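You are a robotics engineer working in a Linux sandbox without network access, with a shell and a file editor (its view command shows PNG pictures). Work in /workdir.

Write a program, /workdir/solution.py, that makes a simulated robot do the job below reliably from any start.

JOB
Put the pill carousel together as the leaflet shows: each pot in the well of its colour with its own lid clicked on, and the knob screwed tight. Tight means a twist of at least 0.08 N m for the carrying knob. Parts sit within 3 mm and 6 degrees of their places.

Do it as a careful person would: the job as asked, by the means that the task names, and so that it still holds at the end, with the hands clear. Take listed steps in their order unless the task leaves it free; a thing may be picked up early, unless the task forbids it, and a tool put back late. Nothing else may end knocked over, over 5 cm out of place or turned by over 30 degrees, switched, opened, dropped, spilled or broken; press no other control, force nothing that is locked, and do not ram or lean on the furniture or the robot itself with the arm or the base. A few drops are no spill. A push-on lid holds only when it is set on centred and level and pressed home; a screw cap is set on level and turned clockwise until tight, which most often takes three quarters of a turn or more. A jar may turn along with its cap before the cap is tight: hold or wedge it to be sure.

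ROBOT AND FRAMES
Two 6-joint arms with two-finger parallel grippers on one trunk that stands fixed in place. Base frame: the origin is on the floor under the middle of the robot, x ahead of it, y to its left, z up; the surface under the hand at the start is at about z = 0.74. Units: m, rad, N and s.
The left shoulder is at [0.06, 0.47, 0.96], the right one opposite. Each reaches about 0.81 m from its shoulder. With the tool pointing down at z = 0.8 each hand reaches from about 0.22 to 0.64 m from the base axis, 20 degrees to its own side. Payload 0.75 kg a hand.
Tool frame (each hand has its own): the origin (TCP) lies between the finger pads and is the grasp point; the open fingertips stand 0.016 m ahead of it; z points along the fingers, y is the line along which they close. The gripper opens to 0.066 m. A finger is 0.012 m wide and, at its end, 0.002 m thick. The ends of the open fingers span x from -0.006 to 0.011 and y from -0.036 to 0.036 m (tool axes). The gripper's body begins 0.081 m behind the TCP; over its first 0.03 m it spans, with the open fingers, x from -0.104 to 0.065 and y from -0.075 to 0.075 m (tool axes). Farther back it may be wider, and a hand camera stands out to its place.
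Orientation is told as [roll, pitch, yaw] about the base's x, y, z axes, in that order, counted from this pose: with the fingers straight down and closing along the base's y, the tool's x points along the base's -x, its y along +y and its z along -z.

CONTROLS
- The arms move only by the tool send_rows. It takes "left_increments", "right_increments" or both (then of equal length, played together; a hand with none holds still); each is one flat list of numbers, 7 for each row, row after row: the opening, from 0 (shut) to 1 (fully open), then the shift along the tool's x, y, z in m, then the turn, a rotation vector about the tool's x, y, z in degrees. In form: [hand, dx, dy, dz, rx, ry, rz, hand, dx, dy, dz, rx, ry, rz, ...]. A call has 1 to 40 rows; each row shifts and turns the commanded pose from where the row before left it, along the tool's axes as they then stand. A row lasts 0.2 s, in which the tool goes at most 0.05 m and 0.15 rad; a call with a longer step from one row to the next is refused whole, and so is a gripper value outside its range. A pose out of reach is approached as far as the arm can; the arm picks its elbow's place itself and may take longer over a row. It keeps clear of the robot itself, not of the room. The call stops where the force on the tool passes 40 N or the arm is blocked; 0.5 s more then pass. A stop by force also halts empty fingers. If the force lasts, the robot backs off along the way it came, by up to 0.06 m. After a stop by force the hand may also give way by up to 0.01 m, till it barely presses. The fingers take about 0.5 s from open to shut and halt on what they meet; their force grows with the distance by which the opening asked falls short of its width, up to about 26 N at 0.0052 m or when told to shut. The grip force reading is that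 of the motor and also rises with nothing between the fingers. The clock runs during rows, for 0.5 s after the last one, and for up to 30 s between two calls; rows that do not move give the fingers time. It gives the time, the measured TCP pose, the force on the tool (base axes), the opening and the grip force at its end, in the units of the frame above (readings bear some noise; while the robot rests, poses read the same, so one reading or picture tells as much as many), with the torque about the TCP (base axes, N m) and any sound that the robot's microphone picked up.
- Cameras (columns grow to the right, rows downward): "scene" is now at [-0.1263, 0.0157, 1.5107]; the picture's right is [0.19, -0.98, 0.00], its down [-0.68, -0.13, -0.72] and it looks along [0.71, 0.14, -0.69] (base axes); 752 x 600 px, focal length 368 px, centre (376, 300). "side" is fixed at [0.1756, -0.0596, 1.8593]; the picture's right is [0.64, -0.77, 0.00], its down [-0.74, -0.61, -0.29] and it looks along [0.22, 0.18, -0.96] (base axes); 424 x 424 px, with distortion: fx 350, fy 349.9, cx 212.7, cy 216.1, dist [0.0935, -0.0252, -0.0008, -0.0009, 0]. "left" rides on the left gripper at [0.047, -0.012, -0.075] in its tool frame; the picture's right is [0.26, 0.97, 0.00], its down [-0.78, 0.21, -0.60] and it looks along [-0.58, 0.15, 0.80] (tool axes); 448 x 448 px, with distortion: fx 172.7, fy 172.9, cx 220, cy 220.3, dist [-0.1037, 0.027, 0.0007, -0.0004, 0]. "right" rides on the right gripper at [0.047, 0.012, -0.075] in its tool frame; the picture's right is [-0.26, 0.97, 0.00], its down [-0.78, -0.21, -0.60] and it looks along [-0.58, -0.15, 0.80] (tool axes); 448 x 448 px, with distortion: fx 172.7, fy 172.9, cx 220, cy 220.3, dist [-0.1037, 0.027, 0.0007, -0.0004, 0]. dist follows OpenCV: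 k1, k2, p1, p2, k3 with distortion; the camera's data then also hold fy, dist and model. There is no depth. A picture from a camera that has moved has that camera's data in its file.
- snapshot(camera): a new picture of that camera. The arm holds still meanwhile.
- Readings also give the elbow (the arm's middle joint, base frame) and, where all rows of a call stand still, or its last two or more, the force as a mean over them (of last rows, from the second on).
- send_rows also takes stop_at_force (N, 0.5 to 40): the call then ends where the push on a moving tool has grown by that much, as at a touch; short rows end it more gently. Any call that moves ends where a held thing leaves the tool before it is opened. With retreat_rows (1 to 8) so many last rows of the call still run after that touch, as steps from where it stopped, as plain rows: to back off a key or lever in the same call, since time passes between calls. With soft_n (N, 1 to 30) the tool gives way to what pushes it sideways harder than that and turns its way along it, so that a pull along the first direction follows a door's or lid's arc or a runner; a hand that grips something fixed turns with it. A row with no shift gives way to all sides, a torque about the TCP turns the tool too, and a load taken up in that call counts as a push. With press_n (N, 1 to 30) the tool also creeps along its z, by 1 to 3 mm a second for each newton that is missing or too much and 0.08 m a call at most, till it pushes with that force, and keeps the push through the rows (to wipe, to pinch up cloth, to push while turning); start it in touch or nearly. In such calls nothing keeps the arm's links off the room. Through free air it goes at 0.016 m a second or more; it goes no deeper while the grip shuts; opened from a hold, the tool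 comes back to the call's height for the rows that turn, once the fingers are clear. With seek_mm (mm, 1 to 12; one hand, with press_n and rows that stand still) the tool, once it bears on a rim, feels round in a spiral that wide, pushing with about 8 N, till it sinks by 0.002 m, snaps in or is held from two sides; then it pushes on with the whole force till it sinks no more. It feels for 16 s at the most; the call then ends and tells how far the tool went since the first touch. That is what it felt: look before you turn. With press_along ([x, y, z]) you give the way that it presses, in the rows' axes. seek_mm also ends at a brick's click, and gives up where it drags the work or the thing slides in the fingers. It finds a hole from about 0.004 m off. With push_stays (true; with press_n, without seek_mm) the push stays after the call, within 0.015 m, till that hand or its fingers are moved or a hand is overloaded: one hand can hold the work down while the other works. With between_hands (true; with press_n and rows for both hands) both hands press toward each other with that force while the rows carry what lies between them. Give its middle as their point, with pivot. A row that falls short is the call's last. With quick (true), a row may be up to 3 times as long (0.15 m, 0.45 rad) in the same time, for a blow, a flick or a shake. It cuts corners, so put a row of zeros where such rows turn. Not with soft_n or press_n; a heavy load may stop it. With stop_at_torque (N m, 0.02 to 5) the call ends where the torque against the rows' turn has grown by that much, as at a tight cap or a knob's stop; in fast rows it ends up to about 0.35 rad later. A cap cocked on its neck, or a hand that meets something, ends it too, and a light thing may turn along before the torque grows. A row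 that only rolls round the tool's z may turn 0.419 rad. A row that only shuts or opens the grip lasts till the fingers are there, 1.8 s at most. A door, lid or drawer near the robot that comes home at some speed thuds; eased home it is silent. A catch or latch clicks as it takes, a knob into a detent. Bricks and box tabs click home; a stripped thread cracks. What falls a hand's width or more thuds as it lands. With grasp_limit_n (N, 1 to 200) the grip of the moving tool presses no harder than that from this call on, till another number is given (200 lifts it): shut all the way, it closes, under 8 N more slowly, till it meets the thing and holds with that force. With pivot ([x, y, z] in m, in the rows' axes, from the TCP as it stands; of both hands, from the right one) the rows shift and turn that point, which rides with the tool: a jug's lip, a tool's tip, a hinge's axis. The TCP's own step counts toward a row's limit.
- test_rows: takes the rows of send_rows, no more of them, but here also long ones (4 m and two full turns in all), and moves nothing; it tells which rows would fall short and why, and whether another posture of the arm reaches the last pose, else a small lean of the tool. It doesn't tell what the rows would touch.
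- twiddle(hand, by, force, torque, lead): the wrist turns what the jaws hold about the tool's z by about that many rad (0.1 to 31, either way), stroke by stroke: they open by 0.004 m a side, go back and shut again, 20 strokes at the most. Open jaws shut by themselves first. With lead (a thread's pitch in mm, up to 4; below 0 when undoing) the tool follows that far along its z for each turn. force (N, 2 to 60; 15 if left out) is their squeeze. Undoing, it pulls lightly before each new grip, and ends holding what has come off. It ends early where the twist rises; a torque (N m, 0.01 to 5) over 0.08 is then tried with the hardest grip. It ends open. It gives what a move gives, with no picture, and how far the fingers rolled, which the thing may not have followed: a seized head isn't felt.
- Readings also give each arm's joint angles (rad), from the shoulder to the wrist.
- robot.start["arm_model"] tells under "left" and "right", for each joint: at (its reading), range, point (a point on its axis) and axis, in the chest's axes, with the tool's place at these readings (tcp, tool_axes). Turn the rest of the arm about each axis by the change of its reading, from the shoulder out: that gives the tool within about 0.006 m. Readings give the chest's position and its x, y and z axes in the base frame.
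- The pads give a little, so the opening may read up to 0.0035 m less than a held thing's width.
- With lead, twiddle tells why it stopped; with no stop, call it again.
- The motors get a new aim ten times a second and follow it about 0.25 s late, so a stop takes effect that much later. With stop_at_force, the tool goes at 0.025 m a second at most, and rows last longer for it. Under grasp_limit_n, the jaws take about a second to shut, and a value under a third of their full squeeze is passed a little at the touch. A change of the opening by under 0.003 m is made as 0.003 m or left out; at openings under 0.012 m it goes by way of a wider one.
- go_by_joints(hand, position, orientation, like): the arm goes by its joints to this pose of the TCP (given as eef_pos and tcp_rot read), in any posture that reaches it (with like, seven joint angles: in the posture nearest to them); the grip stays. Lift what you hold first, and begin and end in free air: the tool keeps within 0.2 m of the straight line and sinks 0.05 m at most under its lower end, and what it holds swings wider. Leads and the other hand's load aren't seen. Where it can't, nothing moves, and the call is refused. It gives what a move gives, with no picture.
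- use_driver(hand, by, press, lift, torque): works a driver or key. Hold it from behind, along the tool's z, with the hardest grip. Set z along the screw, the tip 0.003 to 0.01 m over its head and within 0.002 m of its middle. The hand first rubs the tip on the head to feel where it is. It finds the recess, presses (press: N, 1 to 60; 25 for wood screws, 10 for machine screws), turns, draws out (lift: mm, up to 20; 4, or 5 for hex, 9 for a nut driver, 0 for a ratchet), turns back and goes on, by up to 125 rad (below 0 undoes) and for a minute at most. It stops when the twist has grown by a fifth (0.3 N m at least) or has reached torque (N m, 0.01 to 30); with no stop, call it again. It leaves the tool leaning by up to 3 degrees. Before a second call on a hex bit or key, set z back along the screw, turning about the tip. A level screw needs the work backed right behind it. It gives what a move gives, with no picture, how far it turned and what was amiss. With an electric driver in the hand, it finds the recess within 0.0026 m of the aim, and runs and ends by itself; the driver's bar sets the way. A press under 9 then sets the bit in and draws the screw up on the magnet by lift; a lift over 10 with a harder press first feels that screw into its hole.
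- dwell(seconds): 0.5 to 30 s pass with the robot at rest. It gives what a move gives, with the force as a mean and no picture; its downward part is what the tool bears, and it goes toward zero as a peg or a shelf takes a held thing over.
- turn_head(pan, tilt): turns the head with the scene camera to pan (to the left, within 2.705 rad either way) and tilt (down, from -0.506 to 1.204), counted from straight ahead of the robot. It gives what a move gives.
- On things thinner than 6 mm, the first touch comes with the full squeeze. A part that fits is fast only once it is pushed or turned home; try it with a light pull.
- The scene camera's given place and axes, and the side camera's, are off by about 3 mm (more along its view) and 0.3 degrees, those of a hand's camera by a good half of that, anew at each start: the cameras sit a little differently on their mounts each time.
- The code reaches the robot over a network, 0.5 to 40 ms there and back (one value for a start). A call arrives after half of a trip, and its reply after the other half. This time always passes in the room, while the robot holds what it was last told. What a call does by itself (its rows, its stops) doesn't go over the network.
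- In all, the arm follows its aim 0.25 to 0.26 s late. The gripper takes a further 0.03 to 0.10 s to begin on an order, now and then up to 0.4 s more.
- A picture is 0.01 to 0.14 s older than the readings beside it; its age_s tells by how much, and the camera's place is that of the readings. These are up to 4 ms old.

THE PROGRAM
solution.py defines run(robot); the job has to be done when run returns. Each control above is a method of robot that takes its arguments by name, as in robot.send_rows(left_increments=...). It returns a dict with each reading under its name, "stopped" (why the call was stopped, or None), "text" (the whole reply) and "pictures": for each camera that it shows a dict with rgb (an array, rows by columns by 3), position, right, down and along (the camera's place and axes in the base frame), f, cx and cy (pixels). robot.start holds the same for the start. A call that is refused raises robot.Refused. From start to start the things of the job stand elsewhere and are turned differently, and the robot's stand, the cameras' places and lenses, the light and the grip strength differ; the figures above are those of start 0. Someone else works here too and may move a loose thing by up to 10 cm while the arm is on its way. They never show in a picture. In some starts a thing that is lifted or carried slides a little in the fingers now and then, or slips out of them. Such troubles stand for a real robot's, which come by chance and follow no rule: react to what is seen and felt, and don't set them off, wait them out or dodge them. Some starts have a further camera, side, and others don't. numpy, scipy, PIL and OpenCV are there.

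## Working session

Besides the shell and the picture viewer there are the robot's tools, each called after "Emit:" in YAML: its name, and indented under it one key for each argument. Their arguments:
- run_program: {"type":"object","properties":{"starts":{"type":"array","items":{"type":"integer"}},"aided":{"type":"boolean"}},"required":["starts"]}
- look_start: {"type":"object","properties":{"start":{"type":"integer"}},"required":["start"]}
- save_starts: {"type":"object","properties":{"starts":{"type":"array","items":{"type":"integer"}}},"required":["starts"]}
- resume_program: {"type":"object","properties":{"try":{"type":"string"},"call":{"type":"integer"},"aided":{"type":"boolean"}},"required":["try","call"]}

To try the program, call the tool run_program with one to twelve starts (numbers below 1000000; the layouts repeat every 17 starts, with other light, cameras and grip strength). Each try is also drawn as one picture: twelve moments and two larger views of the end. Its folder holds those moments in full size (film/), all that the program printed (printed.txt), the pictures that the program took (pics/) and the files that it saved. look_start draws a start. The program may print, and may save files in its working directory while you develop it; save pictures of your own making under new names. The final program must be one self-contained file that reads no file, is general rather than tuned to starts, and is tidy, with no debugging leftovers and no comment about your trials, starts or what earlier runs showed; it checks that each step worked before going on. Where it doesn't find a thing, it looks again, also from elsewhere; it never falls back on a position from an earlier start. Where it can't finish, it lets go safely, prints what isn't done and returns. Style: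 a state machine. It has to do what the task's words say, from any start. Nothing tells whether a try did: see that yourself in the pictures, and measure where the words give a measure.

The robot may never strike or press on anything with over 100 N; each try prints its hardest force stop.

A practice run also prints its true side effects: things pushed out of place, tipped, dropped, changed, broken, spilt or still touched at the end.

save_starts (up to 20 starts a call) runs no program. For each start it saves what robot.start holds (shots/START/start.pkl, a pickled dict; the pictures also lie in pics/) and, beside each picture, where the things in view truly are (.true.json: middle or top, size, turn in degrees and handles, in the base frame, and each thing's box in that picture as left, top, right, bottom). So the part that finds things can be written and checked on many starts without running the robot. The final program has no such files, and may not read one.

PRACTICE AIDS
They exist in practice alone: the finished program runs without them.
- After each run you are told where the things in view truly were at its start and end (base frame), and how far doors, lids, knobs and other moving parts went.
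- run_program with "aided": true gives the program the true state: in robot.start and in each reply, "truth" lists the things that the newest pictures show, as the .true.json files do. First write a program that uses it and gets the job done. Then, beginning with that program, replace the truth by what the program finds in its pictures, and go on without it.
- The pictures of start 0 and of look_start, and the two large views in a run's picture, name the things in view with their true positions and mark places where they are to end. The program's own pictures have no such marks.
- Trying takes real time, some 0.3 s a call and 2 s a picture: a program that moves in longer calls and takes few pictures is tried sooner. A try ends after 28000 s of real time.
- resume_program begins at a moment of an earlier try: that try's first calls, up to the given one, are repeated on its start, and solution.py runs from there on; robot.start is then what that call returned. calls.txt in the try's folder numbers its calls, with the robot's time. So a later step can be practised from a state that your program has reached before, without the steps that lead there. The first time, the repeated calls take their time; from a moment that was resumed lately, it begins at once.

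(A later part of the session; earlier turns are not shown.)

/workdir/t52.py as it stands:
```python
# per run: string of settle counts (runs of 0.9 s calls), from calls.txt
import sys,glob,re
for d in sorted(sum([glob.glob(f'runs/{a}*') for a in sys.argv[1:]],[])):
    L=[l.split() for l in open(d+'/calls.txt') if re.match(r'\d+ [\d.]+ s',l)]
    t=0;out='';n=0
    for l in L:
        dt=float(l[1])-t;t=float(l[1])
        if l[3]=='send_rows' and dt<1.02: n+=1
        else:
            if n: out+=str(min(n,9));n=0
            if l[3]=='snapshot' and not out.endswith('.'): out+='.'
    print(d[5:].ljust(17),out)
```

Emit:
run_program:
  starts: [680012,680013,680014,680015,680016,680000,680001,680002,680003,680004,850005,850008]
  aided: true

```text
start 680012: the program ran to its end; ended at 866 s after 516 calls; force stops 0; side effects: none; picture: runs/029_start680012/film.png
truly, at the start (base frame, m): carousel foot middle [0.524, -0.028, 0.806], turned -177.0 degrees; glide ring middle [0.328, 0.082, 0.744], turned -61.0 degrees; carousel turntable middle [0.492, 0.176, 0.754], turned -3.0 degrees; red pill pot middle [0.353, -0.067, 0.757], turned -24.0 degrees; orange pill pot middle [0.389, -0.329, 0.757], turned 34.0 degrees; yellow pill pot middle [0.726, -0.334, 0.757], turned -180.0 degrees; green pill pot middle [0.409, -0.51, 0.757], turned 157.0 degrees; blue pill pot middle [0.566, -0.379, 0.757], turned 180.0 degrees; purple pill pot middle [0.401, -0.188, 0.757], turned -169.0 degrees; pink pill pot middle [0.556, -0.3, 0.757], turned -100.0 degrees; long column middle [0.347, 0.287, 0.76], turned -75.0 degrees; dose dish middle [0.527, 0.399, 0.747], turned 116.0 degrees; short column middle [0.294, 0.312, 0.746], turned 1.0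 degrees; red pot lid middle [0.484, -0.214, 0.746], turned 38.0 degrees; orange pot lid middle [0.308, -0.354, 0.746], turned 154.0 degrees; yellow pot lid middle [0.295, -0.269, 0.746], turned 13.0 degrees
truly, at the end (base frame, m): carousel foot middle [0.361, 0.007, 0.805], turned -163.0 degrees; carousel turntable middle [0.361, 0.007, 0.778], turned -169.0 degrees; red pill pot middle [0.348, 0.072, 0.786], turned -156.0 degrees; orange pill pot middle [0.404, 0.057, 0.786], turned -116.0 degrees; yellow pill pot middle [0.428, 0.005, 0.786], turned -10.0 degrees; green pill pot middle [0.4, -0.047, 0.786], turned -63.0 degrees; blue pill pot middle [0.344, -0.058, 0.786], turned -116.0 degrees; purple pill pot middle [0.3, -0.019, 0.786], turned -178.0 degrees; pink pill pot middle [0.303, 0.038, 0.786], turned -139.0 degrees; long column middle [0.36, 0.007, 0.812], turned -97.0 degrees; dose dish middle [0.361, 0.006, 0.839], turned 70.0 degrees; short column middle [0.36, 0.006, 0.852], turned -20.0 degrees; red pot lid middle [0.348, 0.072, 0.801], turned -58.0 degrees; orange pot lid middle [0.404, 0.057, 0.801], turned -35.0 degrees; yellow pot lid middle [0.428, 0.005, 0.801], turned 115.0 degrees; green pot lid middle [0.4, -0.047, 0.801], turned 171.0 degrees
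The carousel is put together: every lid clicked, and the knob took 0.28 N m.

start 680013: the program ran to its end; ended at 1034 s after 629 calls; force stops 0; side effects: none; picture: runs/029_start680013/film.png
truly, at the start (base frame, m): carousel foot middle [0.572, 0.074, 0.806], turned -92.0 degrees; glide ring middle [0.397, 0.021, 0.744], turned 32.0 degrees; carousel turntable middle [0.51, 0.411, 0.754], turned -64.0 degrees; red pill pot middle [0.599, 0.232, 0.757], turned -149.0 degrees; orange pill pot middle [0.475, 0.204, 0.757], turned -14.0 degrees; yellow pill pot middle [0.665, -0.189, 0.757], turned 162.0 degrees; green pill pot middle [0.525, -0.264, 0.757], turned -70.0 degrees; blue pill pot middle [0.651, -0.305, 0.757], turned 67.0 degrees; purple pill pot middle [0.495, -0.338, 0.757], turned -110.0 degrees; pink pill pot middle [0.65, -0.072, 0.757], turned 116.0 degrees; long column middle [0.537, 0.24, 0.76], turned 169.0 degrees; dose dish middle [0.4, 0.219, 0.747], turned -84.0 degrees; short column middle [0.283, 0.486, 0.746], turned -10.0 degrees; red pot lid middle [0.462, -0.451, 0.746], turned -169.0 degrees; orange pot lid middle [0.293, -0.05, 0.746], turned -47.0 degrees; yellow pot lid middle [0.391, -0.069, 0.746], turned 50.0 degrees
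truly, at the end (base frame, m): carousel foot middle [0.445, 0.086, 0.805], turned -96.0 degrees; glide ring middle [0.445, 0.086, 0.76], turned 11.0 degrees; carousel turntable middle [0.444, 0.086, 0.778], turned -173.0 degrees; red pill pot middle [0.436, 0.151, 0.786], turned 160.0 degrees; orange pill pot middle [0.49, 0.133, 0.786], turned -76.0 degrees; yellow pill pot middle [0.51, 0.079, 0.786], turned -37.0 degrees; green pill pot middle [0.48, 0.03, 0.786], turned 18.0 degrees; blue pill pot middle [0.423, 0.023, 0.786], turned 123.0 degrees; purple pill pot middle [0.381, 0.064, 0.786], turned -106.0 degrees; pink pill pot middle [0.387, 0.12, 0.786], turned 53.0 degrees; long column middle [0.445, 0.085, 0.812], turned 152.0 degrees; dose dish middle [0.444, 0.086, 0.839], turned -81.0 degrees; short column middle [0.444, 0.086, 0.852], turned -55.0 degrees; red pot lid middle [0.436, 0.151, 0.801], turned 71.0 degrees; orange pot lid middle [0.49, 0.133, 0.801], turned -105.0 degrees; yellow pot lid middle [0.51, 0.079, 0.801], turned 157.0 degrees
Setback: the left arm: stopped in row 4 (left hand): the held thing left the tool; the commanded pose is now the measured one
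Setback: the left arm: stopped in row 6 (left hand): the held thing left the tool; the commanded pose is now the measured one
The carousel is put together: every lid clicked, and the knob took 0.26 N m.

start 680014: the program ran to its end; ended at 917 s after 557 calls; force stops 0; side effects: none; picture: runs/029_start680014/film.png
truly, at the start (base frame, m): carousel foot middle [0.571, 0.075, 0.806], turned 102.0 degrees; glide ring middle [0.405, 0.087, 0.744], turned -10.0 degrees; carousel turntable middle [0.529, 0.333, 0.754], turned 12.0 degrees; red pill pot middle [0.499, -0.078, 0.757], turned 14.0 degrees; orange pill pot middle [0.445, -0.4, 0.757], turned -138.0 degrees; yellow pill pot middle [0.549, -0.4, 0.757], turned 93.0 degrees; green pill pot middle [0.549, -0.169, 0.757], turned 90.0 degrees; blue pill pot middle [0.622, -0.158, 0.757], turned 111.0 degrees; purple pill pot middle [0.685, -0.236, 0.757], turned -72.0 degrees; pink pill pot middle [0.462, -0.486, 0.757], turned -60.0 degrees; long column middle [0.308, 0.137, 0.76], turned -62.0 degrees; dose dish middle [0.342, 0.331, 0.747], turned -73.0 degrees; short column middle [0.286, 0.438, 0.746], turned -164.0 degrees; red pot lid middle [0.315, -0.232, 0.746], turned -41.0 degrees; orange pot lid middle [0.475, -0.217, 0.746], turned -80.0 degrees; yellow pot lid middle [0.393, -0.148, 0.746], turned -62.0 degrees
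truly, at the end (base frame, m): carousel foot middle [0.442, 0.087, 0.805], turned 93.0 degrees; glide ring middle [0.442, 0.087, 0.76], turned -38.0 degrees; carousel turntable middle [0.442, 0.087, 0.778], turned -173.0 degrees; red pill pot middle [0.434, 0.153, 0.786], turned -107.0 degrees; orange pill pot middle [0.489, 0.134, 0.786], turned 98.0 degrees; yellow pill pot middle [0.508, 0.08, 0.786], turned -96.0 degrees; green pill pot middle [0.478, 0.031, 0.786], turned -172.0 degrees; blue pill pot middle [0.421, 0.024, 0.786], turned 153.0 degrees; purple pill pot middle [0.379, 0.064, 0.786], turned -73.0 degrees; pink pill pot middle [0.385, 0.122, 0.786], turned -103.0 degrees; long column middle [0.441, 0.087, 0.812], turned -54.0 degrees; dose dish middle [0.442, 0.087, 0.839], turned -93.0 degrees; short column middle [0.441, 0.087, 0.852], turned 160.0 degrees; red pot lid middle [0.434, 0.153, 0.801], turned 160.0 degrees; orange pot lid middle [0.489, 0.134, 0.801], turned 132.0 degrees; yellow pot lid middle [0.508, 0.08, 0.801], turned 94.0 degrees
Setback: the ring is not where it was
The carousel is put together: every lid clicked, and the knob took 0.30 N m.

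start 680015: the program ran to its end; ended at 927 s after 569 calls; force stops 0; side effects: none; picture: runs/029_start680015/film.png
truly, at the start (base frame, m): carousel foot middle [0.478, -0.024, 0.806], turned -99.0 degrees; glide ring middle [0.313, 0.059, 0.744], turned -55.0 degrees; carousel turntable middle [0.514, 0.271, 0.754], turned 157.0 degrees; red pill pot middle [0.58, -0.237, 0.757], turned -27.0 degrees; orange pill pot middle [0.5, -0.4, 0.757], turned 112.0 degrees; yellow pill pot middle [0.655, -0.051, 0.757], turned -7.0 degrees; green pill pot middle [0.413, -0.511, 0.757], turned -116.0 degrees; blue pill pot middle [0.69, -0.337, 0.757], turned -74.0 degrees; purple pill pot middle [0.503, -0.26, 0.757], turned -104.0 degrees; pink pill pot middle [0.464, -0.179, 0.757], turned 126.0 degrees; long column middle [0.345, 0.138, 0.76], turned -67.0 degrees; dose dish middle [0.326, 0.245, 0.747], turned -56.0 degrees; short column middle [0.438, 0.438, 0.746], turned 134.0 degrees; red pot lid middle [0.307, -0.373, 0.746], turned -104.0 degrees; orange pot lid middle [0.517, -0.506, 0.746], turned 117.0 degrees; yellow pot lid middle [0.34, -0.187, 0.746], turned 72.0 degrees
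truly, at the end (base frame, m): carousel foot middle [0.43, 0.082, 0.805], turned -103.0 degrees; glide ring middle [0.43, 0.082, 0.76], turned -58.0 degrees; carousel turntable middle [0.429, 0.082, 0.778], turned 177.0 degrees; red pill pot middle [0.432, 0.148, 0.786], turned -141.0 degrees; orange pill pot middle [0.483, 0.121, 0.786], turned -37.0 degrees; yellow pill pot middle [0.493, 0.064, 0.786], turned 92.0 degrees; green pill pot middle [0.455, 0.021, 0.786], turned 10.0 degrees; blue pill pot middle [0.398, 0.024, 0.786], turned -22.0 degrees; purple pill pot middle [0.364, 0.071, 0.786], turned -123.0 degrees; pink pill pot middle [0.38, 0.126, 0.786], turned 49.0 degrees; long column middle [0.429, 0.082, 0.812], turned -92.0 degrees; dose dish middle [0.429, 0.082, 0.839], turned -73.0 degrees; red pot lid middle [0.432, 0.148, 0.801], turned 109.0 degrees; orange pot lid middle [0.483, 0.121, 0.801], turned 7.0 degrees; yellow pot lid middle [0.493, 0.064, 0.801], turned 159.0 degrees; green pot lid middle [0.455, 0.021, 0.801], turned -13.0 degrees
The carousel is put together: every lid clicked, and the knob took 0.35 N m.

start 680016: the program ran to its end; ended at 897 s after 534 calls; force stops 0; side effects: none; picture: runs/029_start680016/film.png
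truly, at the start (base frame, m): carousel foot middle [0.426, 0.014, 0.806], turned -90.0 degrees; glide ring middle [0.295, 0.162, 0.744], turned -67.0 degrees; carousel turntable middle [0.485, 0.37, 0.754], turned 2.0 degrees; red pill pot middle [0.582, 0.057, 0.757], turned 4.0 degrees; orange pill pot middle [0.716, -0.276, 0.757], turned 30.0 degrees; yellow pill pot middle [0.427, -0.365, 0.757], turned 176.0 degrees; green pill pot middle [0.454, -0.247, 0.757], turned 11.0 degrees; blue pill pot middle [0.557, -0.185, 0.757], turned 150.0 degrees; purple pill pot middle [0.333, -0.333, 0.757], turned -30.0 degrees; pink pill pot middle [0.489, -0.447, 0.757], turned 144.0 degrees; long column middle [0.49, 0.134, 0.76], turned -175.0 degrees; dose dish middle [0.331, 0.496, 0.747], turned 103.0 degrees; short column middle [0.421, 0.145, 0.746], turned 152.0 degrees; red pot lid middle [0.4, -0.494, 0.746], turned -104.0 degrees; orange pot lid middle [0.353, -0.153, 0.746], turned 111.0 degrees; yellow pot lid middle [0.465, -0.151, 0.746], turned 123.0 degrees
truly, at the end (base frame, m): carousel foot middle [0.398, 0.033, 0.805], turned -92.0 degrees; glide ring middle [0.398, 0.034, 0.76], turned -87.0 degrees; carousel turntable middle [0.398, 0.033, 0.778], turned -173.0 degrees; red pill pot middle [0.389, 0.099, 0.786], turned -28.0 degrees; orange pill pot middle [0.445, 0.08, 0.786], turned -133.0 degrees; yellow pill pot middle [0.464, 0.027, 0.786], turned -28.0 degrees; green pill pot middle [0.435, -0.022, 0.786], turned 96.0 degrees; blue pill pot middle [0.377, -0.029, 0.786], turned 168.0 degrees; purple pill pot middle [0.336, 0.01, 0.786], turned -45.0 degrees; pink pill pot middle [0.342, 0.068, 0.786], turned 109.0 degrees; long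 column middle [0.398, 0.033, 0.812], turned -156.0 degrees; dose dish middle [0.398, 0.033, 0.839], turned 57.0 degrees; red pot lid middle [0.389, 0.099, 0.801], turned -158.0 degrees; orange pot lid middle [0.445, 0.08, 0.801], turned -104.0 degrees; yellow pot lid middle [0.464, 0.027, 0.801], turned -92.0 degrees; green pot lid middle [0.435, -0.022, 0.801], turned -61.0 degrees
The carousel is put together: every lid clicked, and the knob took 0.28 N m.

start 680000: the program ran to its end; ended at 1010 s after 628 calls; force stops 0; side effects: none; picture: runs/029_start680000/film.png
truly, at the start (base frame, m): carousel foot middle [0.572, 0.168, 0.806], turned -93.0 degrees; glide ring middle [0.313, 0.178, 0.744], turned -175.0 degrees; carousel turntable middle [0.529, 0.464, 0.754], turned 25.0 degrees; red pill pot middle [0.611, 0.034, 0.757], turned -143.0 degrees; orange pill pot middle [0.636, -0.197, 0.757], turned 158.0 degrees; yellow pill pot middle [0.548, -0.336, 0.757], turned 40.0 degrees; green pill pot middle [0.467, -0.173, 0.757], turned 159.0 degrees; blue pill pot middle [0.55, -0.103, 0.757], turned -104.0 degrees; purple pill pot middle [0.504, -0.268, 0.757], turned 89.0 degrees; pink pill pot middle [0.388, -0.155, 0.757], turned -149.0 degrees; long column middle [0.419, 0.118, 0.76], turned -154.0 degrees; dose dish middle [0.301, 0.355, 0.747], turned 174.0 degrees; short column middle [0.362, 0.442, 0.746], turned -116.0 degrees; red pot lid middle [0.296, -0.177, 0.746], turned -99.0 degrees; orange pot lid middle [0.431, 0.206, 0.746], turned 116.0 degrees; yellow pot lid middle [0.471, -0.073, 0.746], turned -162.0 degrees
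truly, at the end (base frame, m): carousel foot middle [0.426, 0.098, 0.805], turned -109.0 degrees; glide ring middle [0.426, 0.098, 0.76], turned 180.0 degrees; carousel turntable middle [0.426, 0.098, 0.778], turned -170.0 degrees; red pill pot middle [0.414, 0.164, 0.786], turned -133.0 degrees; orange pill pot middle [0.469, 0.147, 0.786], turned 6.0 degrees; yellow pill pot middle [0.492, 0.094, 0.786], turned -161.0 degrees; green pill pot middle [0.464, 0.044, 0.786], turned -100.0 degrees; blue pill pot middle [0.407, 0.034, 0.786], turned -64.0 degrees; purple pill pot middle [0.365, 0.072, 0.786], turned 88.0 degrees; pink pill pot middle [0.368, 0.13, 0.786], turned 142.0 degrees; long column middle [0.425, 0.098, 0.812], turned -156.0 degrees; dose dish middle [0.426, 0.098, 0.839], turned 152.0 degrees; short column middle [0.426, 0.098, 0.852], turned -157.0 degrees; red pot lid middle [0.414, 0.164, 0.801], turned 96.0 degrees; orange pot lid middle [0.469, 0.147, 0.801], turned 4.0 degrees; yellow pot lid middle [0.492, 0.094, 0.801], turned -27.0 degrees
The carousel is put together: every lid clicked, and the knob took 0.42 N m.

start 680001: the program ran to its end; ended at 920 s after 558 calls; force stops 0; side effects: none; picture: runs/029_start680001/film.png
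truly, at the start (base frame, m): carousel foot middle [0.531, 0.031, 0.806], turned 19.0 degrees; glide ring middle [0.319, 0.056, 0.744], turned 123.0 degrees; carousel turntable middle [0.518, 0.302, 0.754], turned 19.0 degrees; red pill pot middle [0.55, -0.172, 0.757], turned -87.0 degrees; orange pill pot middle [0.622, -0.188, 0.757], turned 5.0 degrees; yellow pill pot middle [0.333, -0.421, 0.757], turned 102.0 degrees; green pill pot middle [0.343, -0.06, 0.757], turned 58.0 degrees; blue pill pot middle [0.652, -0.331, 0.757], turned -30.0 degrees; purple pill pot middle [0.573, -0.373, 0.757], turned -67.0 degrees; pink pill pot middle [0.489, -0.239, 0.757], turned 47.0 degrees; long column middle [0.344, 0.145, 0.76], turned -91.0 degrees; dose dish middle [0.298, 0.228, 0.747], turned -86.0 degrees; short column middle [0.331, 0.412, 0.746], turned -78.0 degrees; red pot lid middle [0.309, -0.283, 0.746], turned -82.0 degrees; orange pot lid middle [0.411, -0.272, 0.746], turned -65.0 degrees; yellow pot lid middle [0.325, -0.161, 0.746], turned 67.0 degrees
truly, at the end (base frame, m): carousel foot middle [0.457, 0.081, 0.805], turned 20.0 degrees; glide ring middle [0.457, 0.082, 0.76], turned 133.0 degrees; carousel turntable middle [0.457, 0.082, 0.778], turned -169.0 degrees; red pill pot middle [0.444, 0.147, 0.786], turned 162.0 degrees; orange pill pot middle [0.5, 0.132, 0.786], turned -133.0 degrees; yellow pill pot middle [0.523, 0.079, 0.786], turned -53.0 degrees; green pill pot middle [0.496, 0.028, 0.786], turned -104.0 degrees; blue pill pot middle [0.44, 0.017, 0.786], turned 34.0 degrees; purple pill pot middle [0.395, 0.056, 0.786], turned -56.0 degrees; pink pill pot middle [0.398, 0.114, 0.786], turned -5.0 degrees; long column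 middle [0.456, 0.082, 0.812], turned -92.0 degrees; dose dish middle [0.457, 0.081, 0.839], turned -82.0 degrees; short column middle [0.456, 0.082, 0.852], turned -110.0 degrees; red pot lid middle [0.444, 0.147, 0.801], turned 125.0 degrees; orange pot lid middle [0.5, 0.132, 0.801], turned 101.0 degrees; yellow pot lid middle [0.523, 0.079, 0.801], turned -129.0 degrees
Setback: the red lid did not go in
The carousel is put together: every lid clicked, and the knob took 0.27 N m.

start 680002: the program ran to its end; ended at 943 s after 556 calls; force stops 0; side effects: none; picture: runs/029_start680002/film.png
truly, at the start (base frame, m): carousel foot middle [0.512, -0.037, 0.806], turned 180.0 degrees; glide ring middle [0.42, 0.099, 0.744], turned 5.0 degrees; carousel turntable middle [0.532, 0.261, 0.754], turned -91.0 degrees; red pill pot middle [0.491, -0.222, 0.757], turned -14.0 degrees; orange pill pot middle [0.664, -0.186, 0.757], turned 102.0 degrees; yellow pill pot middle [0.661, -0.397, 0.757], turned -132.0 degrees; green pill pot middle [0.455, -0.512, 0.757], turned -145.0 degrees; blue pill pot middle [0.611, -0.464, 0.757], turned 88.0 degrees; purple pill pot middle [0.357, -0.431, 0.757], turned 145.0 degrees; pink pill pot middle [0.56, -0.165, 0.757], turned 17.0 degrees; long column middle [0.548, 0.081, 0.76], turned 151.0 degrees; dose dish middle [0.343, 0.239, 0.747], turned -108.0 degrees; short column middle [0.467, 0.415, 0.746], turned 80.0 degrees; red pot lid middle [0.31, -0.251, 0.746], turned -67.0 degrees; orange pot lid middle [0.644, -0.285, 0.746], turned 27.0 degrees; yellow pot lid middle [0.381, -0.097, 0.746], turned 5.0 degrees
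truly, at the end (base frame, m): carousel foot middle [0.416, 0.059, 0.805], turned -168.0 degrees; glide ring middle [0.416, 0.059, 0.76], turned -18.0 degrees; carousel turntable middle [0.416, 0.059, 0.778], turned -171.0 degrees; red pill pot middle [0.406, 0.125, 0.786], turned -123.0 degrees; orange pill pot middle [0.46, 0.108, 0.786], turned -56.0 degrees; yellow pill pot middle [0.483, 0.055, 0.786], turned 34.0 degrees; green pill pot middle [0.454, 0.004, 0.786], turned -14.0 degrees; blue pill pot middle [0.396, -0.004, 0.786], turned 160.0 degrees; purple pill pot middle [0.354, 0.036, 0.786], turned 167.0 degrees; pink pill pot middle [0.358, 0.093, 0.786], turned -45.0 degrees; long column middle [0.415, 0.059, 0.812], turned -167.0 degrees; dose dish middle [0.416, 0.06, 0.839], turned -116.0 degrees; short column middle [0.416, 0.06, 0.852], turned 40.0 degrees; red pot lid middle [0.406, 0.125, 0.801], turned 146.0 degrees; orange pot lid middle [0.46, 0.108, 0.801], turned -106.0 degrees; yellow pot lid middle [0.483, 0.055, 0.801], turned 107.0 degrees
Setback: the orange pot is not where it was
The carousel is put together: every lid clicked, and the knob took 0.28 N m.

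start 680003: the program ran to its end; ended at 928 s after 555 calls; force stops 1, the hardest at 40 N; side effects: none; picture: runs/029_start680003/film.png
truly, at the start (base frame, m): carousel foot middle [0.491, -0.096, 0.806], turned -91.0 degrees; glide ring middle [0.36, 0.035, 0.744], turned 176.0 degrees; carousel turntable middle [0.543, 0.2, 0.754], turned 113.0 degrees; red pill pot middle [0.631, -0.09, 0.757], turned -173.0 degrees; orange pill pot middle [0.443, -0.361, 0.757], turned 173.0 degrees; yellow pill pot middle [0.402, -0.29, 0.757], turned -83.0 degrees; green pill pot middle [0.523, -0.403, 0.757], turned 100.0 degrees; blue pill pot middle [0.521, -0.22, 0.757], turned 17.0 degrees; purple pill pot middle [0.599, -0.228, 0.757], turned -98.0 degrees; pink pill pot middle [0.482, -0.541, 0.757], turned -94.0 degrees; long column middle [0.362, -0.093, 0.76], turned -67.0 degrees; dose dish middle [0.368, 0.123, 0.747], turned -90.0 degrees; short column middle [0.279, 0.34, 0.746], turned 12.0 degrees; red pot lid middle [0.371, -0.544, 0.746], turned -172.0 degrees; orange pot lid middle [0.404, -0.438, 0.746], turned -172.0 degrees; yellow pot lid middle [0.289, -0.188, 0.746], turned 104.0 degrees
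truly, at the end (base frame, m): carousel foot middle [0.392, 0.036, 0.805], turned -76.0 degrees; glide ring middle [0.392, 0.037, 0.76], turned 164.0 degrees; carousel turntable middle [0.392, 0.037, 0.778], turned -172.0 degrees; red pill pot middle [0.382, 0.102, 0.786], turned 73.0 degrees; orange pill pot middle [0.437, 0.085, 0.786], turned 19.0 degrees; yellow pill pot middle [0.458, 0.032, 0.786], turned 66.0 degrees; green pill pot middle [0.428, -0.019, 0.786], turned -132.0 degrees; blue pill pot middle [0.372, -0.027, 0.786], turned 60.0 degrees; purple pill pot middle [0.33, 0.013, 0.786], turned -108.0 degrees; pink pill pot middle [0.335, 0.07, 0.786], turned -113.0 degrees; long column middle [0.391, 0.036, 0.812], turned -70.0 degrees; dose dish middle [0.391, 0.036, 0.839], turned -96.0 degrees; red pot lid middle [0.382, 0.102, 0.801], turned 145.0 degrees; orange pot lid middle [0.437, 0.085, 0.801], turned 24.0 degrees; yellow pot lid middle [0.458, 0.032, 0.801], turned -163.0 degrees; green pot lid middle [0.428, -0.019, 0.801], turned -49.0 degrees
The carousel is put together: every lid clicked, and the knob took 0.36 N m.

start 680004: the program ran to its end; ended at 813 s after 500 calls; force stops 0; side effects: none; picture: runs/029_start680004/film.png
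truly, at the start (base frame, m): carousel foot middle [0.436, 0.04, 0.806], turned -97.0 degrees; glide ring middle [0.575, -0.016, 0.744], turned -162.0 degrees; carousel turntable middle [0.494, 0.267, 0.754], turned -177.0 degrees; red pill pot middle [0.492, -0.22, 0.757], turned -5.0 degrees; orange pill pot middle [0.443, -0.13, 0.757], turned 34.0 degrees; yellow pill pot middle [0.651, -0.251, 0.757], turned -89.0 degrees; green pill pot middle [0.365, -0.524, 0.757], turned 67.0 degrees; blue pill pot middle [0.541, -0.344, 0.757], turned -102.0 degrees; purple pill pot middle [0.373, -0.228, 0.757], turned -93.0 degrees; pink pill pot middle [0.543, -0.101, 0.757], turned 86.0 degrees; long column middle [0.231, 0.078, 0.76], turned -40.0 degrees; dose dish middle [0.259, 0.195, 0.747], turned -21.0 degrees; short column middle [0.322, 0.303, 0.746], turned 108.0 degrees; red pot lid middle [0.268, -0.362, 0.746], turned 33.0 degrees; orange pot lid middle [0.363, -0.152, 0.746], turned 80.0 degrees; yellow pot lid middle [0.423, -0.317, 0.746], turned -166.0 degrees
truly, at the end (base frame, m): carousel foot middle [0.431, 0.048, 0.805], turned -97.0 degrees; glide ring middle [0.431, 0.049, 0.76], turned -162.0 degrees; carousel turntable middle [0.431, 0.049, 0.778], turned -173.0 degrees; red pill pot middle [0.422, 0.114, 0.786], turned -118.0 degrees; orange pill pot middle [0.477, 0.096, 0.786], turned -140.0 degrees; yellow pill pot middle [0.498, 0.042, 0.786], turned 68.0 degrees; green pill pot middle [0.467, -0.007, 0.786], turned -158.0 degrees; blue pill pot middle [0.41, -0.014, 0.786], turned -48.0 degrees; purple pill pot middle [0.369, 0.026, 0.786], turned -111.0 degrees; pink pill pot middle [0.374, 0.083, 0.786], turned 9.0 degrees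; long column middle [0.431, 0.048, 0.812], turned 47.0 degrees; dose dish middle [0.43, 0.048, 0.839], turned -34.0 degrees; short column middle [0.43, 0.048, 0.852], turned 92.0 degrees; red pot lid middle [0.422, 0.114, 0.801], turned -146.0 degrees; orange pot lid middle [0.477, 0.096, 0.801], turned -115.0 degrees; yellow pot lid middle [0.498, 0.042, 0.801], turned 19.0 degrees
Setback: the orange lid is not where it was
The carousel is put together: every lid clicked, and the knob took 0.31 N m.

start 850005: the program ran to its end; ended at 970 s after 578 calls; force stops 0; side effects: none; picture: runs/029_start850005/film.png
truly, at the start (base frame, m): carousel foot middle [0.483, 0.183, 0.806], turned -97.0 degrees; glide ring middle [0.35, 0.296, 0.744], turned -87.0 degrees; carousel turntable middle [0.556, 0.421, 0.754], turned -64.0 degrees; red pill pot middle [0.699, -0.105, 0.757], turned 23.0 degrees; orange pill pot middle [0.523, 0.034, 0.757], turned -94.0 degrees; yellow pill pot middle [0.598, -0.163, 0.757], turned -60.0 degrees; green pill pot middle [0.495, -0.236, 0.757], turned -13.0 degrees; blue pill pot middle [0.681, -0.245, 0.757], turned -64.0 degrees; purple pill pot middle [0.523, -0.044, 0.757], turned 94.0 degrees; pink pill pot middle [0.645, 0.184, 0.757], turned 75.0 degrees; long column middle [0.352, 0.072, 0.76], turned -94.0 degrees; dose dish middle [0.352, 0.376, 0.747], turned -5.0 degrees; short column middle [0.284, 0.369, 0.746], turned -9.0 degrees; red pot lid middle [0.34, -0.152, 0.746], turned -94.0 degrees; orange pot lid middle [0.589, -0.064, 0.746], turned 9.0 degrees; yellow pot lid middle [0.453, -0.152, 0.746], turned -33.0 degrees
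truly, at the end (base frame, m): carousel foot middle [0.395, 0.122, 0.805], turned -112.0 degrees; glide ring middle [0.396, 0.123, 0.76], turned -101.0 degrees; carousel turntable middle [0.395, 0.122, 0.778], turned -173.0 degrees; red pill pot middle [0.387, 0.188, 0.786], turned -73.0 degrees; orange pill pot middle [0.442, 0.169, 0.786], turned 177.0 degrees; yellow pill pot middle [0.461, 0.115, 0.786], turned 88.0 degrees; green pill pot middle [0.431, 0.067, 0.786], turned 86.0 degrees; blue pill pot middle [0.373, 0.06, 0.786], turned -13.0 degrees; purple pill pot middle [0.332, 0.101, 0.786], turned 81.0 degrees; pink pill pot middle [0.339, 0.158, 0.786], turned 97.0 degrees; long column middle [0.395, 0.122, 0.812], turned -83.0 degrees; dose dish middle [0.395, 0.122, 0.839], turned -37.0 degrees; short column middle [0.395, 0.122, 0.852], turned -35.0 degrees; red pot lid middle [0.387, 0.188, 0.801], turned 100.0 degrees; orange pot lid middle [0.442, 0.169, 0.801], turned -161.0 degrees; yellow pot lid middle [0.461, 0.115, 0.801], turned 103.0 degrees
The carousel is put together: every lid clicked, and the knob took 0.51 N m.

start 850008: the program ran to its end; ended at 992 s after 595 calls; force stops 0; side effects: none; picture: runs/029_start850008/film.png
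truly, at the start (base frame, m): carousel foot middle [0.54, -0.03, 0.806], turned -90.0 degrees; glide ring middle [0.398, 0.124, 0.744], turned -26.0 degrees; carousel turntable middle [0.563, 0.319, 0.754], turned 23.0 degrees; red pill pot middle [0.547, 0.137, 0.757], turned 161.0 degrees; orange pill pot middle [0.435, -0.526, 0.757], turned -175.0 degrees; yellow pill pot middle [0.595, -0.343, 0.757], turned -95.0 degrees; green pill pot middle [0.513, -0.35, 0.757], turned -77.0 degrees; blue pill pot middle [0.661, -0.094, 0.757], turned 96.0 degrees; purple pill pot middle [0.712, -0.354, 0.757], turned 22.0 degrees; pink pill pot middle [0.679, -0.275, 0.757], turned 113.0 degrees; long column middle [0.408, 0.002, 0.76], turned -109.0 degrees; dose dish middle [0.362, 0.211, 0.747], turned 177.0 degrees; short column middle [0.404, 0.341, 0.746], turned -12.0 degrees; red pot lid middle [0.723, -0.433, 0.746], turned -136.0 degrees; orange pot lid middle [0.471, -0.453, 0.746], turned -177.0 degrees; yellow pot lid middle [0.391, -0.247, 0.746], turned -86.0 degrees
truly, at the end (base frame, m): carousel foot middle [0.418, 0.083, 0.805], turned -88.0 degrees; glide ring middle [0.418, 0.083, 0.76], turned -45.0 degrees; carousel turntable middle [0.418, 0.083, 0.778], turned 178.0 degrees; red pill pot middle [0.421, 0.149, 0.786], turned 49.0 degrees; orange pill pot middle [0.471, 0.122, 0.786], turned 50.0 degrees; yellow pill pot middle [0.482, 0.065, 0.786], turned 56.0 degrees; green pill pot middle [0.444, 0.022, 0.786], turned 22.0 degrees; blue pill pot middle [0.387, 0.024, 0.786], turned 152.0 degrees; purple pill pot middle [0.352, 0.072, 0.786], turned 14.0 degrees; pink pill pot middle [0.368, 0.126, 0.786], turned 56.0 degrees; long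 column middle [0.418, 0.083, 0.812], turned -113.0 degrees; dose dish middle [0.418, 0.083, 0.839], turned 161.0 degrees; short column middle [0.418, 0.083, 0.852], turned -49.0 degrees; red pot lid middle [0.421, 0.149, 0.801], turned 127.0 degrees; orange pot lid middle [0.471, 0.122, 0.801], turned 2.0 degrees; yellow pot lid middle [0.482, 0.065, 0.801], turned 13.0 degrees
Setback: the knob is not where it was
The carousel is put together: every lid clicked, and the knob took 0.32 N m.
```

```bash
cd /workdir && cp -r src src_029
grep -n "passed its limit" -B12 -A8 runs/029_start680003/dev.txt | cut -c1-220; python3 t52.py 029 | cut -c1-200; python3 t33.py 025 029 | tail -30
```

```text
415-[709.8] stance right lean 0.2 cost 0.1
416-[723.6] locate knob q 1.00 [ 0.81  1.63 -1.31  0.07 -0.42  0.  ] z 0.7387
417-[725.7] grasp miss [-0.64 -0.98 -0.63  4.16  0.43  2.06]
418-[728.3] in hand knob q 1.00 [0.37 0.3  0.5 ] slid q 1.00 [ 0.34  0.26  0.56  0.   -0.   -0.13] 
419-[728.3] === park_part knob
420-[731.6] in hand knob q 1.00 [ 0. -0. -0.] slid q 1.00 [ 0.02 -0.22  0.14  0.    0.   -0.06] 
421-[735.9] === plan knob
422-[735.9] STATE 456 knob
423-[735.9] === pick knob
424-[735.9] stance left lean 0.0 cost 0.9
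425-[751.1] locate knob q 0.92 [-0.24 -2.48 -2.09 -0.35 -0.62 -0.  ] z 0.7379
426-[754.1] grasp miss [  1.38  -1.42   1.03  -5.34  -0.68 -17.1 ]
427:[754.9]    >> send_rows stopped in row 1 (left hand): the force on the tool passed its limit at 40 N (the readings are from after the stop); the commanded pose is now the measured one ['stops so far: 1, the hardest a
428-[755.6]    >> go_by_joints None ['stops so far: 1, the hardest at 40 N']
429-[757.0]    >> send_rows None ['stops so far: 1, the hardest at 40 N']
430-[758.3]    >> send_rows None ['stops so far: 1, the hardest at 40 N']
431-[758.3] in hand knob q 1.00 [ 0.99 -0.58  0.33] slid q 1.00 [ 0.94 -0.55  0.41 -0.   -0.    0.13] 
432-[758.3] === fit knob
433-[758.3] carousel from the head 0.46 [-0.9   0.5   0.   -0.   -0.    1.35]
434-[763.8]    >> send_rows None ['stops so far: 1, the hardest at 40 N']
435-[763.8] in hand knob q 1.00 [-0.  0. -0.] slid q 0.98 [ 0.22 -0.06 -0.48 -0.   -0.   -0.37] 
029_start680000   .3.2.1.2.2.2.4.1.3.2.4.1.3.2.4.1.3.43.2.4.3.3.3.3.2.4.2.4.1.3.1.1.1.2.1.2.
029_start680001   .1.1.3.3.1.3.1.3.2.1.4.2.3.4.2.2.1.2.4.1.2.1.4.2.4.2.4.1.4.4.1.1.1.1.1.2.
029_start680002   .3.4.4.4.3.2.1.1.4.1.4.3.4.1.4.1.1.4.2.3.4.2.4.3.11.2.1.1.1.1.
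029_start680003   .4.2.2.4.2.4.3.2.2.1.1.4.1.3.3.2.4.2.4.1.3.3.2.3.1.2.3.2.2.1.1.1.
029_start680004   .4.2.1.2.2.4.1.1.2.4.1.1.1.3.4.1.3.1.4.4.1.2.1.1.1.1.
029_start680012   .2.3.1.1.3.4.1.4.4.4.1.3.4.1.3.3.1.1.1.
029_start680013   .3.3.2.1.4.2.4.44.21.4.2.3.2.1.1.4.1.2.4.3.2.3.4.3.4.2.2.1.1.1.1.4.3.4.2.1.1.1.4.4.1.
029_start680014   .1.3.1.1.4.3.2.2.4.1.3.1.3.4.2.2.3.1.2.2.4.2.2.1.2.1.1.3.1.2.
029_start680015   .2.1.1.4.4.4.3.4.4.3.4.1.3.3.1.2.2.2.1.2.1.1.4.1.2.4.1.3.4.3.1.1.1.1.
029_start680016   .3.4.4.1.4.3.1.1.4.1.4.3.1.4.4.4.4.1.1.1.4.4.1.
029_start850005   .2.2.4.1.4.4.2.4.2.4.3.1.2.2.4.4.1.1.1.1.4.2.3.1.3.1.1.3.12.1.2.1.
029_start850008   .1.2.1.2.1.2.1.4.1.2.4.1.3.3.2.4.3.2.4.2.2.2.4.1.2.2.2.2.4.3.1.4.2.1.1.1.
    029_start850008 ('left', 0.0) [-1.9  0.4  4.8] [ 0.8 -0.1 -3.4]
lid [-1.2 -1.6 -1.7 -1.7 -1.9 -2.  -2.1 -2.3 -2.3 -2.4 -2.5 -2.8 -3.  -3.  -3.  -3.2 -3.5 -3.6 -3.8 -4.5 -5.3 -6.2 -6.2 -6.3 -6.3 -6.3 -6.4 -6.4 -6.5 -6.5 -6.5 -6.5 -6.6 -6.6 -6.6 -6.6 -6.7 -6.7 -6.7
 -6.7 -6.8 -6.8 -6.8 -6.8 -6.8 -6.8 -6.8 -6.8 -6.8 -6.8 -6.8 -6.8 -6.8 -6.8 -6.8 -6.8 -6.9 -6.9 -6.9 -6.9]
pot [-5.3 -5.4 -5.8 -6.3 -6.3 -6.5 -6.6 -6.8 -6.8 -6.8 -6.8 -6.9 -7.  -7.  -7.  -7.  -7.1 -7.1 -7.1 -7.2 -7.2 -7.2 -7.2 -7.2 -7.2 -7.2 -7.2 -7.2 -7.2 -7.3 -7.3 -7.3 -7.3 -7.3 -7.3 -7.4 -7.4 -7.4 -7.4
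 -7.4 -7.4 -7.4 -7.5 -7.5 -7.5 -7.5 -7.5 -7.5 -7.5 -7.5 -7.5 -7.5 -7.5 -7.5 -7.6 -7.6 -7.6 -7.6 -7.6 -7.6]

025_start170005 rL (-1.4 -0.1) tL (-0.7 -0.2) lL (-0.1 0.5) dL (-1.3 0.0) sL (-0.7 0.1) kL (0.4 -0.1)
025_start255001 rL (-1.5 0.1) tL (-0.6 0.3) lL (-0.5 0.1) dL (-0.3 0.3) sL (-0.9 0.0) kL (-0.1 0.3)
025_start340005 rL (-1.4 0.5) tL (-1.4 -0.1) lL (-1.0 0.6) dL (-0.4 0.0) sL (-0.3 -0.6) kL (0.1 0.4)
025_start340008 rL (-1.2 0.2) tL (-1.2 0.4) lL (-1.2 -0.5) dL (-0.6 0.2) sL (-0.2 0.2) kL (0.3 0.5)
025_start425003 rR (-1.2 -0.5) tL (0.4 0.6) lR (-0.2 -0.2) dL (0.2 0.5) sL (-1.0 0.0) kL (-0.2 0.5)
025_start510012 rL (-0.8 0.4) tL X tL (0.4 0.3) lL (-0.2 1.1) dL (0.2 0.1) sL (-0.2 0.3) kR (-0.7 -0.1)
025_start510013 rL (-0.4 0.0) tL (-0.4 -0.1) lL (-0.3 0.3) dL (0.1 0.3) sL (-0.5 -0.5) kL (0.1 0.5)
025_start510014 rL (-0.4 0.6) tL (-0.9 0.5) lL (-0.7 0.3) dL (0.4 0.6) sL (-0.5 0.5) kL X kL X kL X kL X kL (-0.8 0.6)
025_start510015 rL X rL (-0.3 0.7) tL (-1.0 -0.4) lL (-1.0 -0.7) dL (-0.8 -0.3) sL (-0.9 -0.2) kL (0.0 0.0)
025_start510016 rL (-0.8 0.3) tL (-0.2 0.3) lL (-0.7 0.1) dL (0.3 -0.7) sL (0.2 0.1) kL (0.3 1.1)
025_start595009 rL (-0.5 -1.0) tL (-1.2 0.1) lL (-1.5 -0.1) dL (-0.8 0.6) sL (-0.5 0.4) kL (-0.6 0.3)
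025_start680005 rL (-0.6 -0.0) tL (-0.6 -0.0) lL (-1.0 -0.1) dL (-0.6 0.5) sL (-1.0 0.5) kL X kL X kL (0.7 -1.7)
029_start680000 rL (-1.5 0.5) tL (-0.5 0.6) lL (0.5 0.2) dL (-0.4 -0.3) sL (-0.7 0.0) kL (0.9 -0.3)
029_start680001 rL (0.5 -0.1) tL (-0.4 -0.0) lL (-0.2 -0.5) dL (0.1 -0.1) sL (0.7 -0.8) kL (0.4 0.3)
029_start680002 rL (-1.3 0.1) tL X tL (1.0 -0.3) lL (-0.8 -0.6) dL (-0.3 0.2) sL (0.1 0.2) kL (0.4 0.4)
029_start680003 rR (-0.8 -1.4) tL (-0.4 -0.1) lR (-1.4 -0.2) dL (-0.3 0.3) sL (-1.0 -0.3) kL (-0.1 -0.2)
029_start680004 rR (-0.1 0.3) tL (-0.9 0.1) lL (-0.7 -0.0) dL (-0.9 -0.1) sL (-1.4 0.0) kL (0.3 0.1)
029_start680012 rL (-0.4 0.4) tL (-1.0 0.6) lL (-0.8 0.2) dL (0.1 -0.2) sL (-0.5 -0.4) kR (-0.5 0.0)
029_start680013 rL (0.0 0.6) tL (-1.3 0.3) lL (-0.9 0.5) dL (-0.1 0.0) sL (-0.8 -0.0) kL (-0.1 0.5)
029_start680014 rL (-0.6 0.5) tL (-0.8 0.4) lL (-1.0 -0.4) dL (-0.6 0.8) sL (-0.7 0.7) kL (-0.6 1.3)
029_start680015 rL (-0.5 -0.7) tL (-0.7 0.3) lL (-1.1 0.1) dL (-0.8 -0.1) sL (-0.3 -0.2) kL X kL (1.7 0.1)
029_start680016 rL X rL (-0.5 0.2) tL (-1.3 0.5) lL (-0.3 -0.0) dL (-0.8 0.0) sL (-0.8 -0.1) kL (-0.2 0.5)
029_start850005 rL X rL (-0.3 -0.0) tL (-1.3 0.5) lL (-0.9 0.1) dL (-0.8 0.3) sL (-0.4 0.3) kL (-0.4 0.7)
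029_start850008 rL (-1.4 0.8) tL (-1.1 0.1) lL (-0.9 0.4) dL (0.0 -0.2) sL X sL (0.7 -0.2) kL (0.8 -0.1)
```

```bash
cd /workdir && grep -n "left the tool" -B8 -A22 runs/029_start680013/dev.txt | grep -v STATE | cut -c1-200 | head -120; echo; grep -n "did not go in" -B12 -A14 runs/029_start680001/dev.txt | cut -c1-200
```

```text
3-[58.0] === survey None
4-[68.9]   new place foot [-0.43 -0.19 -0.   -0.   -0.   -0.  ]
5-[68.9] === plan None
7-[68.9] === pick ring
8-[68.9] stance left lean 0.2 cost 0.1
9-[77.5] locate ring q 0.97 [-0.17 -0.31  0.4  -0.1   0.01  0.  ] z 0.7404
10-[80.0] grasp miss [ 0.5  -0.   -0.73 -2.07 -2.6   2.05]
11:[83.3]    >> send_rows stopped in row 4 (left hand): the held thing left the tool; the commanded pose is now the measured one ['stopped in row 4 (left hand): the held thing left the tool; the comma
12:[84.0] !! Setback the left arm: stopped in row 4 (left hand): the held thing left the tool; the commanded pose is now the measured one
13-[84.0] === recover ring
14-[88.1] === survey ring
15-[94.4]   new place foot [ 0.25 -0.05 -0.   -0.    0.    0.  ]
16-[94.4] === plan ring
18-[94.4] === pick ring
19-[94.4] stance left lean 0.2 cost 0.1
20-[102.8] locate ring q 0.99 [ 1.25 -0.05  0.15 -0.51 -0.13  0.  ] z 0.7402
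21-[105.3] grasp miss [-1.26 -0.76 -0.17  0.9  -2.33 -4.16]
22-[107.9] in hand ring q 0.98 [ 0.24 -0.39 -0.45] slid q 0.98 [ 0.26 -0.39 -0.48  0.   -0.   -2.98] T[0.401, 0.019, 0.76]/0/33.0
23-[107.9] === park_part ring
24-[116.7] in hand ring q 0.94 [-0. -0. -0.] slid q 0.99 [-0.75  0.64  0.87  0.   -0.   -0.03] T[0.619, 0.305, 0.765]/0/35.0
25-[120.8] === plan ring
27-[120.8] === drag_foot ring
28-[126.2] locate foot q 1.00 [ 1.29 -0.58 -1.93 -1.92 -0.02 -0.  ] z 0.7381
29-[126.2] tip q 0.82 [-0.59  0.2  -0.02]
30-[129.3] grasp miss [ 0.05 -0.15 -0.96  1.28  4.95  0.61]
31-[140.3] locate foot q 0.99 [-0.6   0.48 -2.04 -1.73  0.12 -0.  ] z 0.7380
32-[140.3] tip q 0.71 [-0.77 -0.   -0.02]
33-[140.3] === plan ring
--
55-[165.6] === pick turntable
56-[165.6] stance left lean 0.2 cost 0.2
57-[170.8] locate turntable q 0.90 [ 0.35  1.04 -0.43  0.01  0.45 13.8 ] z 0.7396
58-[175.6] grasp miss [-0.62  0.61  0.57  7.92 -0.1  -7.83]
59-[178.2] in hand turntable q 0.84 [0.37 0.21 0.4 ] slid q 0.84 [0.36 0.21 0.4  0.   0.   1.36] T[0.51, 0.41, 0.772]/0/-64.0
60-[178.2] === fit turntable
61-[178.2] carousel from the head 0.71 [-0.42  0.87 -0.   -0.   -0.    0.  ]
62:[180.8]    >> send_rows stopped in row 6 (left hand): the held thing left the tool; the commanded pose is now the measured one ['stopped in row 6 (left hand): the held thing left the tool; the comm
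63:[181.6] !! Setback the left arm: stopped in row 6 (left hand): the held thing left the tool; the commanded pose is now the measured one
64-[181.6] === recover turntable
65-[185.7] === survey turntable
66-[189.4] carousel from the head 0.79 [-0.12  0.94 -0.   -0.    0.    0.  ]
67-[189.4]   new place foot [-0.12  0.94 -0.   -0.    0.    0.  ]
68-[189.4] === plan turntable
70-[189.4] === measure_foot turntable
71-[196.3] locate foot q 1.00 [-0.11 -1.21 -0.46 -0.19  0.84  0.  ] z 0.7377
72-[196.3] tip q 0.70 [ 0.43  0.5  -0.01]
73-[196.3] === plan turntable
75-[196.3] === pick turntable
76-[196.3] stance left lean 0.2 cost 0.2
77-[200.8] locate turntable q 0.91 [ 0.04  0.59 -0.37 -0.04  0.63 -0.46] z 0.7396
78-[205.7] grasp miss [-0.21 -0.88  0.26 -1.33 -1.59 -2.66]
79-[208.3] in hand turntable q 0.83 [-0.36  0.25  0.16] slid q 0.83 [-0.36  0.24  0.16 -0.   -0.    3.85] T[0.507, 0.405, 0.769]/0/-64.0
80-[208.3] === fit turntable
81-[208.3] carousel from the head 0.72 [ 0.01  1.16 -0.   -0.    0.    0.  ]
82-[214.0] in hand turntable q 0.80 [ 0. -0.  0.] slid q 0.83 [-0.05  0.01  0.26  0.    0.    0.07] T[0.443, 0.08, 0.894]/1/-100.0
83-[217.0] hover [-1.03 -0.62  4.49]
84-[218.7] down [ -1.31   0.35 -10.28] [ 1.2 -1.1  6.9]
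85-[218.7] === lower turntable

253-[460.0] stance right lean 0.5 cost 1.7
254-[466.4] locate red lid q 0.97 [ 1.94  5.04 -0.97  0.4   0.3  -0.  ] z 0.7390
255-[468.2] grasp miss [-0.78 -0.35 -0.29  0.21  1.25  5.27]
256-[470.8] in hand red lid q 1.00 [0.3  1.11 0.7 ] slid q 1.00 [0.27 1.13 0.7  0.   0.   9.94] T[0.311, -0.284, 0.768]/0/-83.0
257-[470.8] === fit red lid
258-[470.8] carousel from the head 0.85 [-2.92 -0.06 -0.   -0.   -0.    3.96]
259-[475.0] in hand red lid q 0.76 [0. 0. 0.] slid q 0.76 [ 0.12 -0.02  0.18 -0.    0.   -0.74] T[0.437, 0.011, 0.841]/1/-82.0
260-[475.0] locate foot q 0.78 [-1.93  1.44 -0.58 -0.42  3.14  9.01] z 0.7400
261-[477.6] hover [-1.17 -0.47  5.62]
262-[479.3] down [ 0.77 -1.06 -2.78] [ 0.  -0.5  9.4]
263-[486.9]    >> send_rows stopped in row 3 (right hand): it sank and bears again, or is held from two sides; the commanded pose is now the measured one ['the right tool went since the first touch: [
264-[487.6] sought [2.37 0.21 5.03] T[0.439, 0.012, 0.8]/3/-83.0 T[0.458, 0.077, 0.805]/0/18.0
265:[487.6] !! Setback the red lid did not go in
266-[487.6] === recover red lid
267-[491.7] === survey red lid
268-[498.1] carousel from the head 0.86 [-0.63 -0.39 -0.    0.   -0.   27.51]
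269-[498.1]   new place foot [-0.63 -0.39 -0.    0.   -0.   27.51]
270-[498.1] === plan red lid
271-[498.1] STATE 307 red lid
272-[498.1] === dial pink lid
273-[505.3] locate foot q 0.83 [0.04 2.36 0.26 0.92 3.23 9.29] z 0.7403
274-[509.7] grasp miss [-0.31  0.34  0.44  1.66  0.81  2.37]
275-[517.0] locate foot q 0.80 [ 2.17 -2.25  0.6  -0.52  0.6  -1.44] z 0.7409
276-[517.0] === plan pink lid
277-[517.0] STATE 318 pink lid
278-[517.0] === pick pink lid
279-[517.0] stance right lean 0.5 cost 1.7
```

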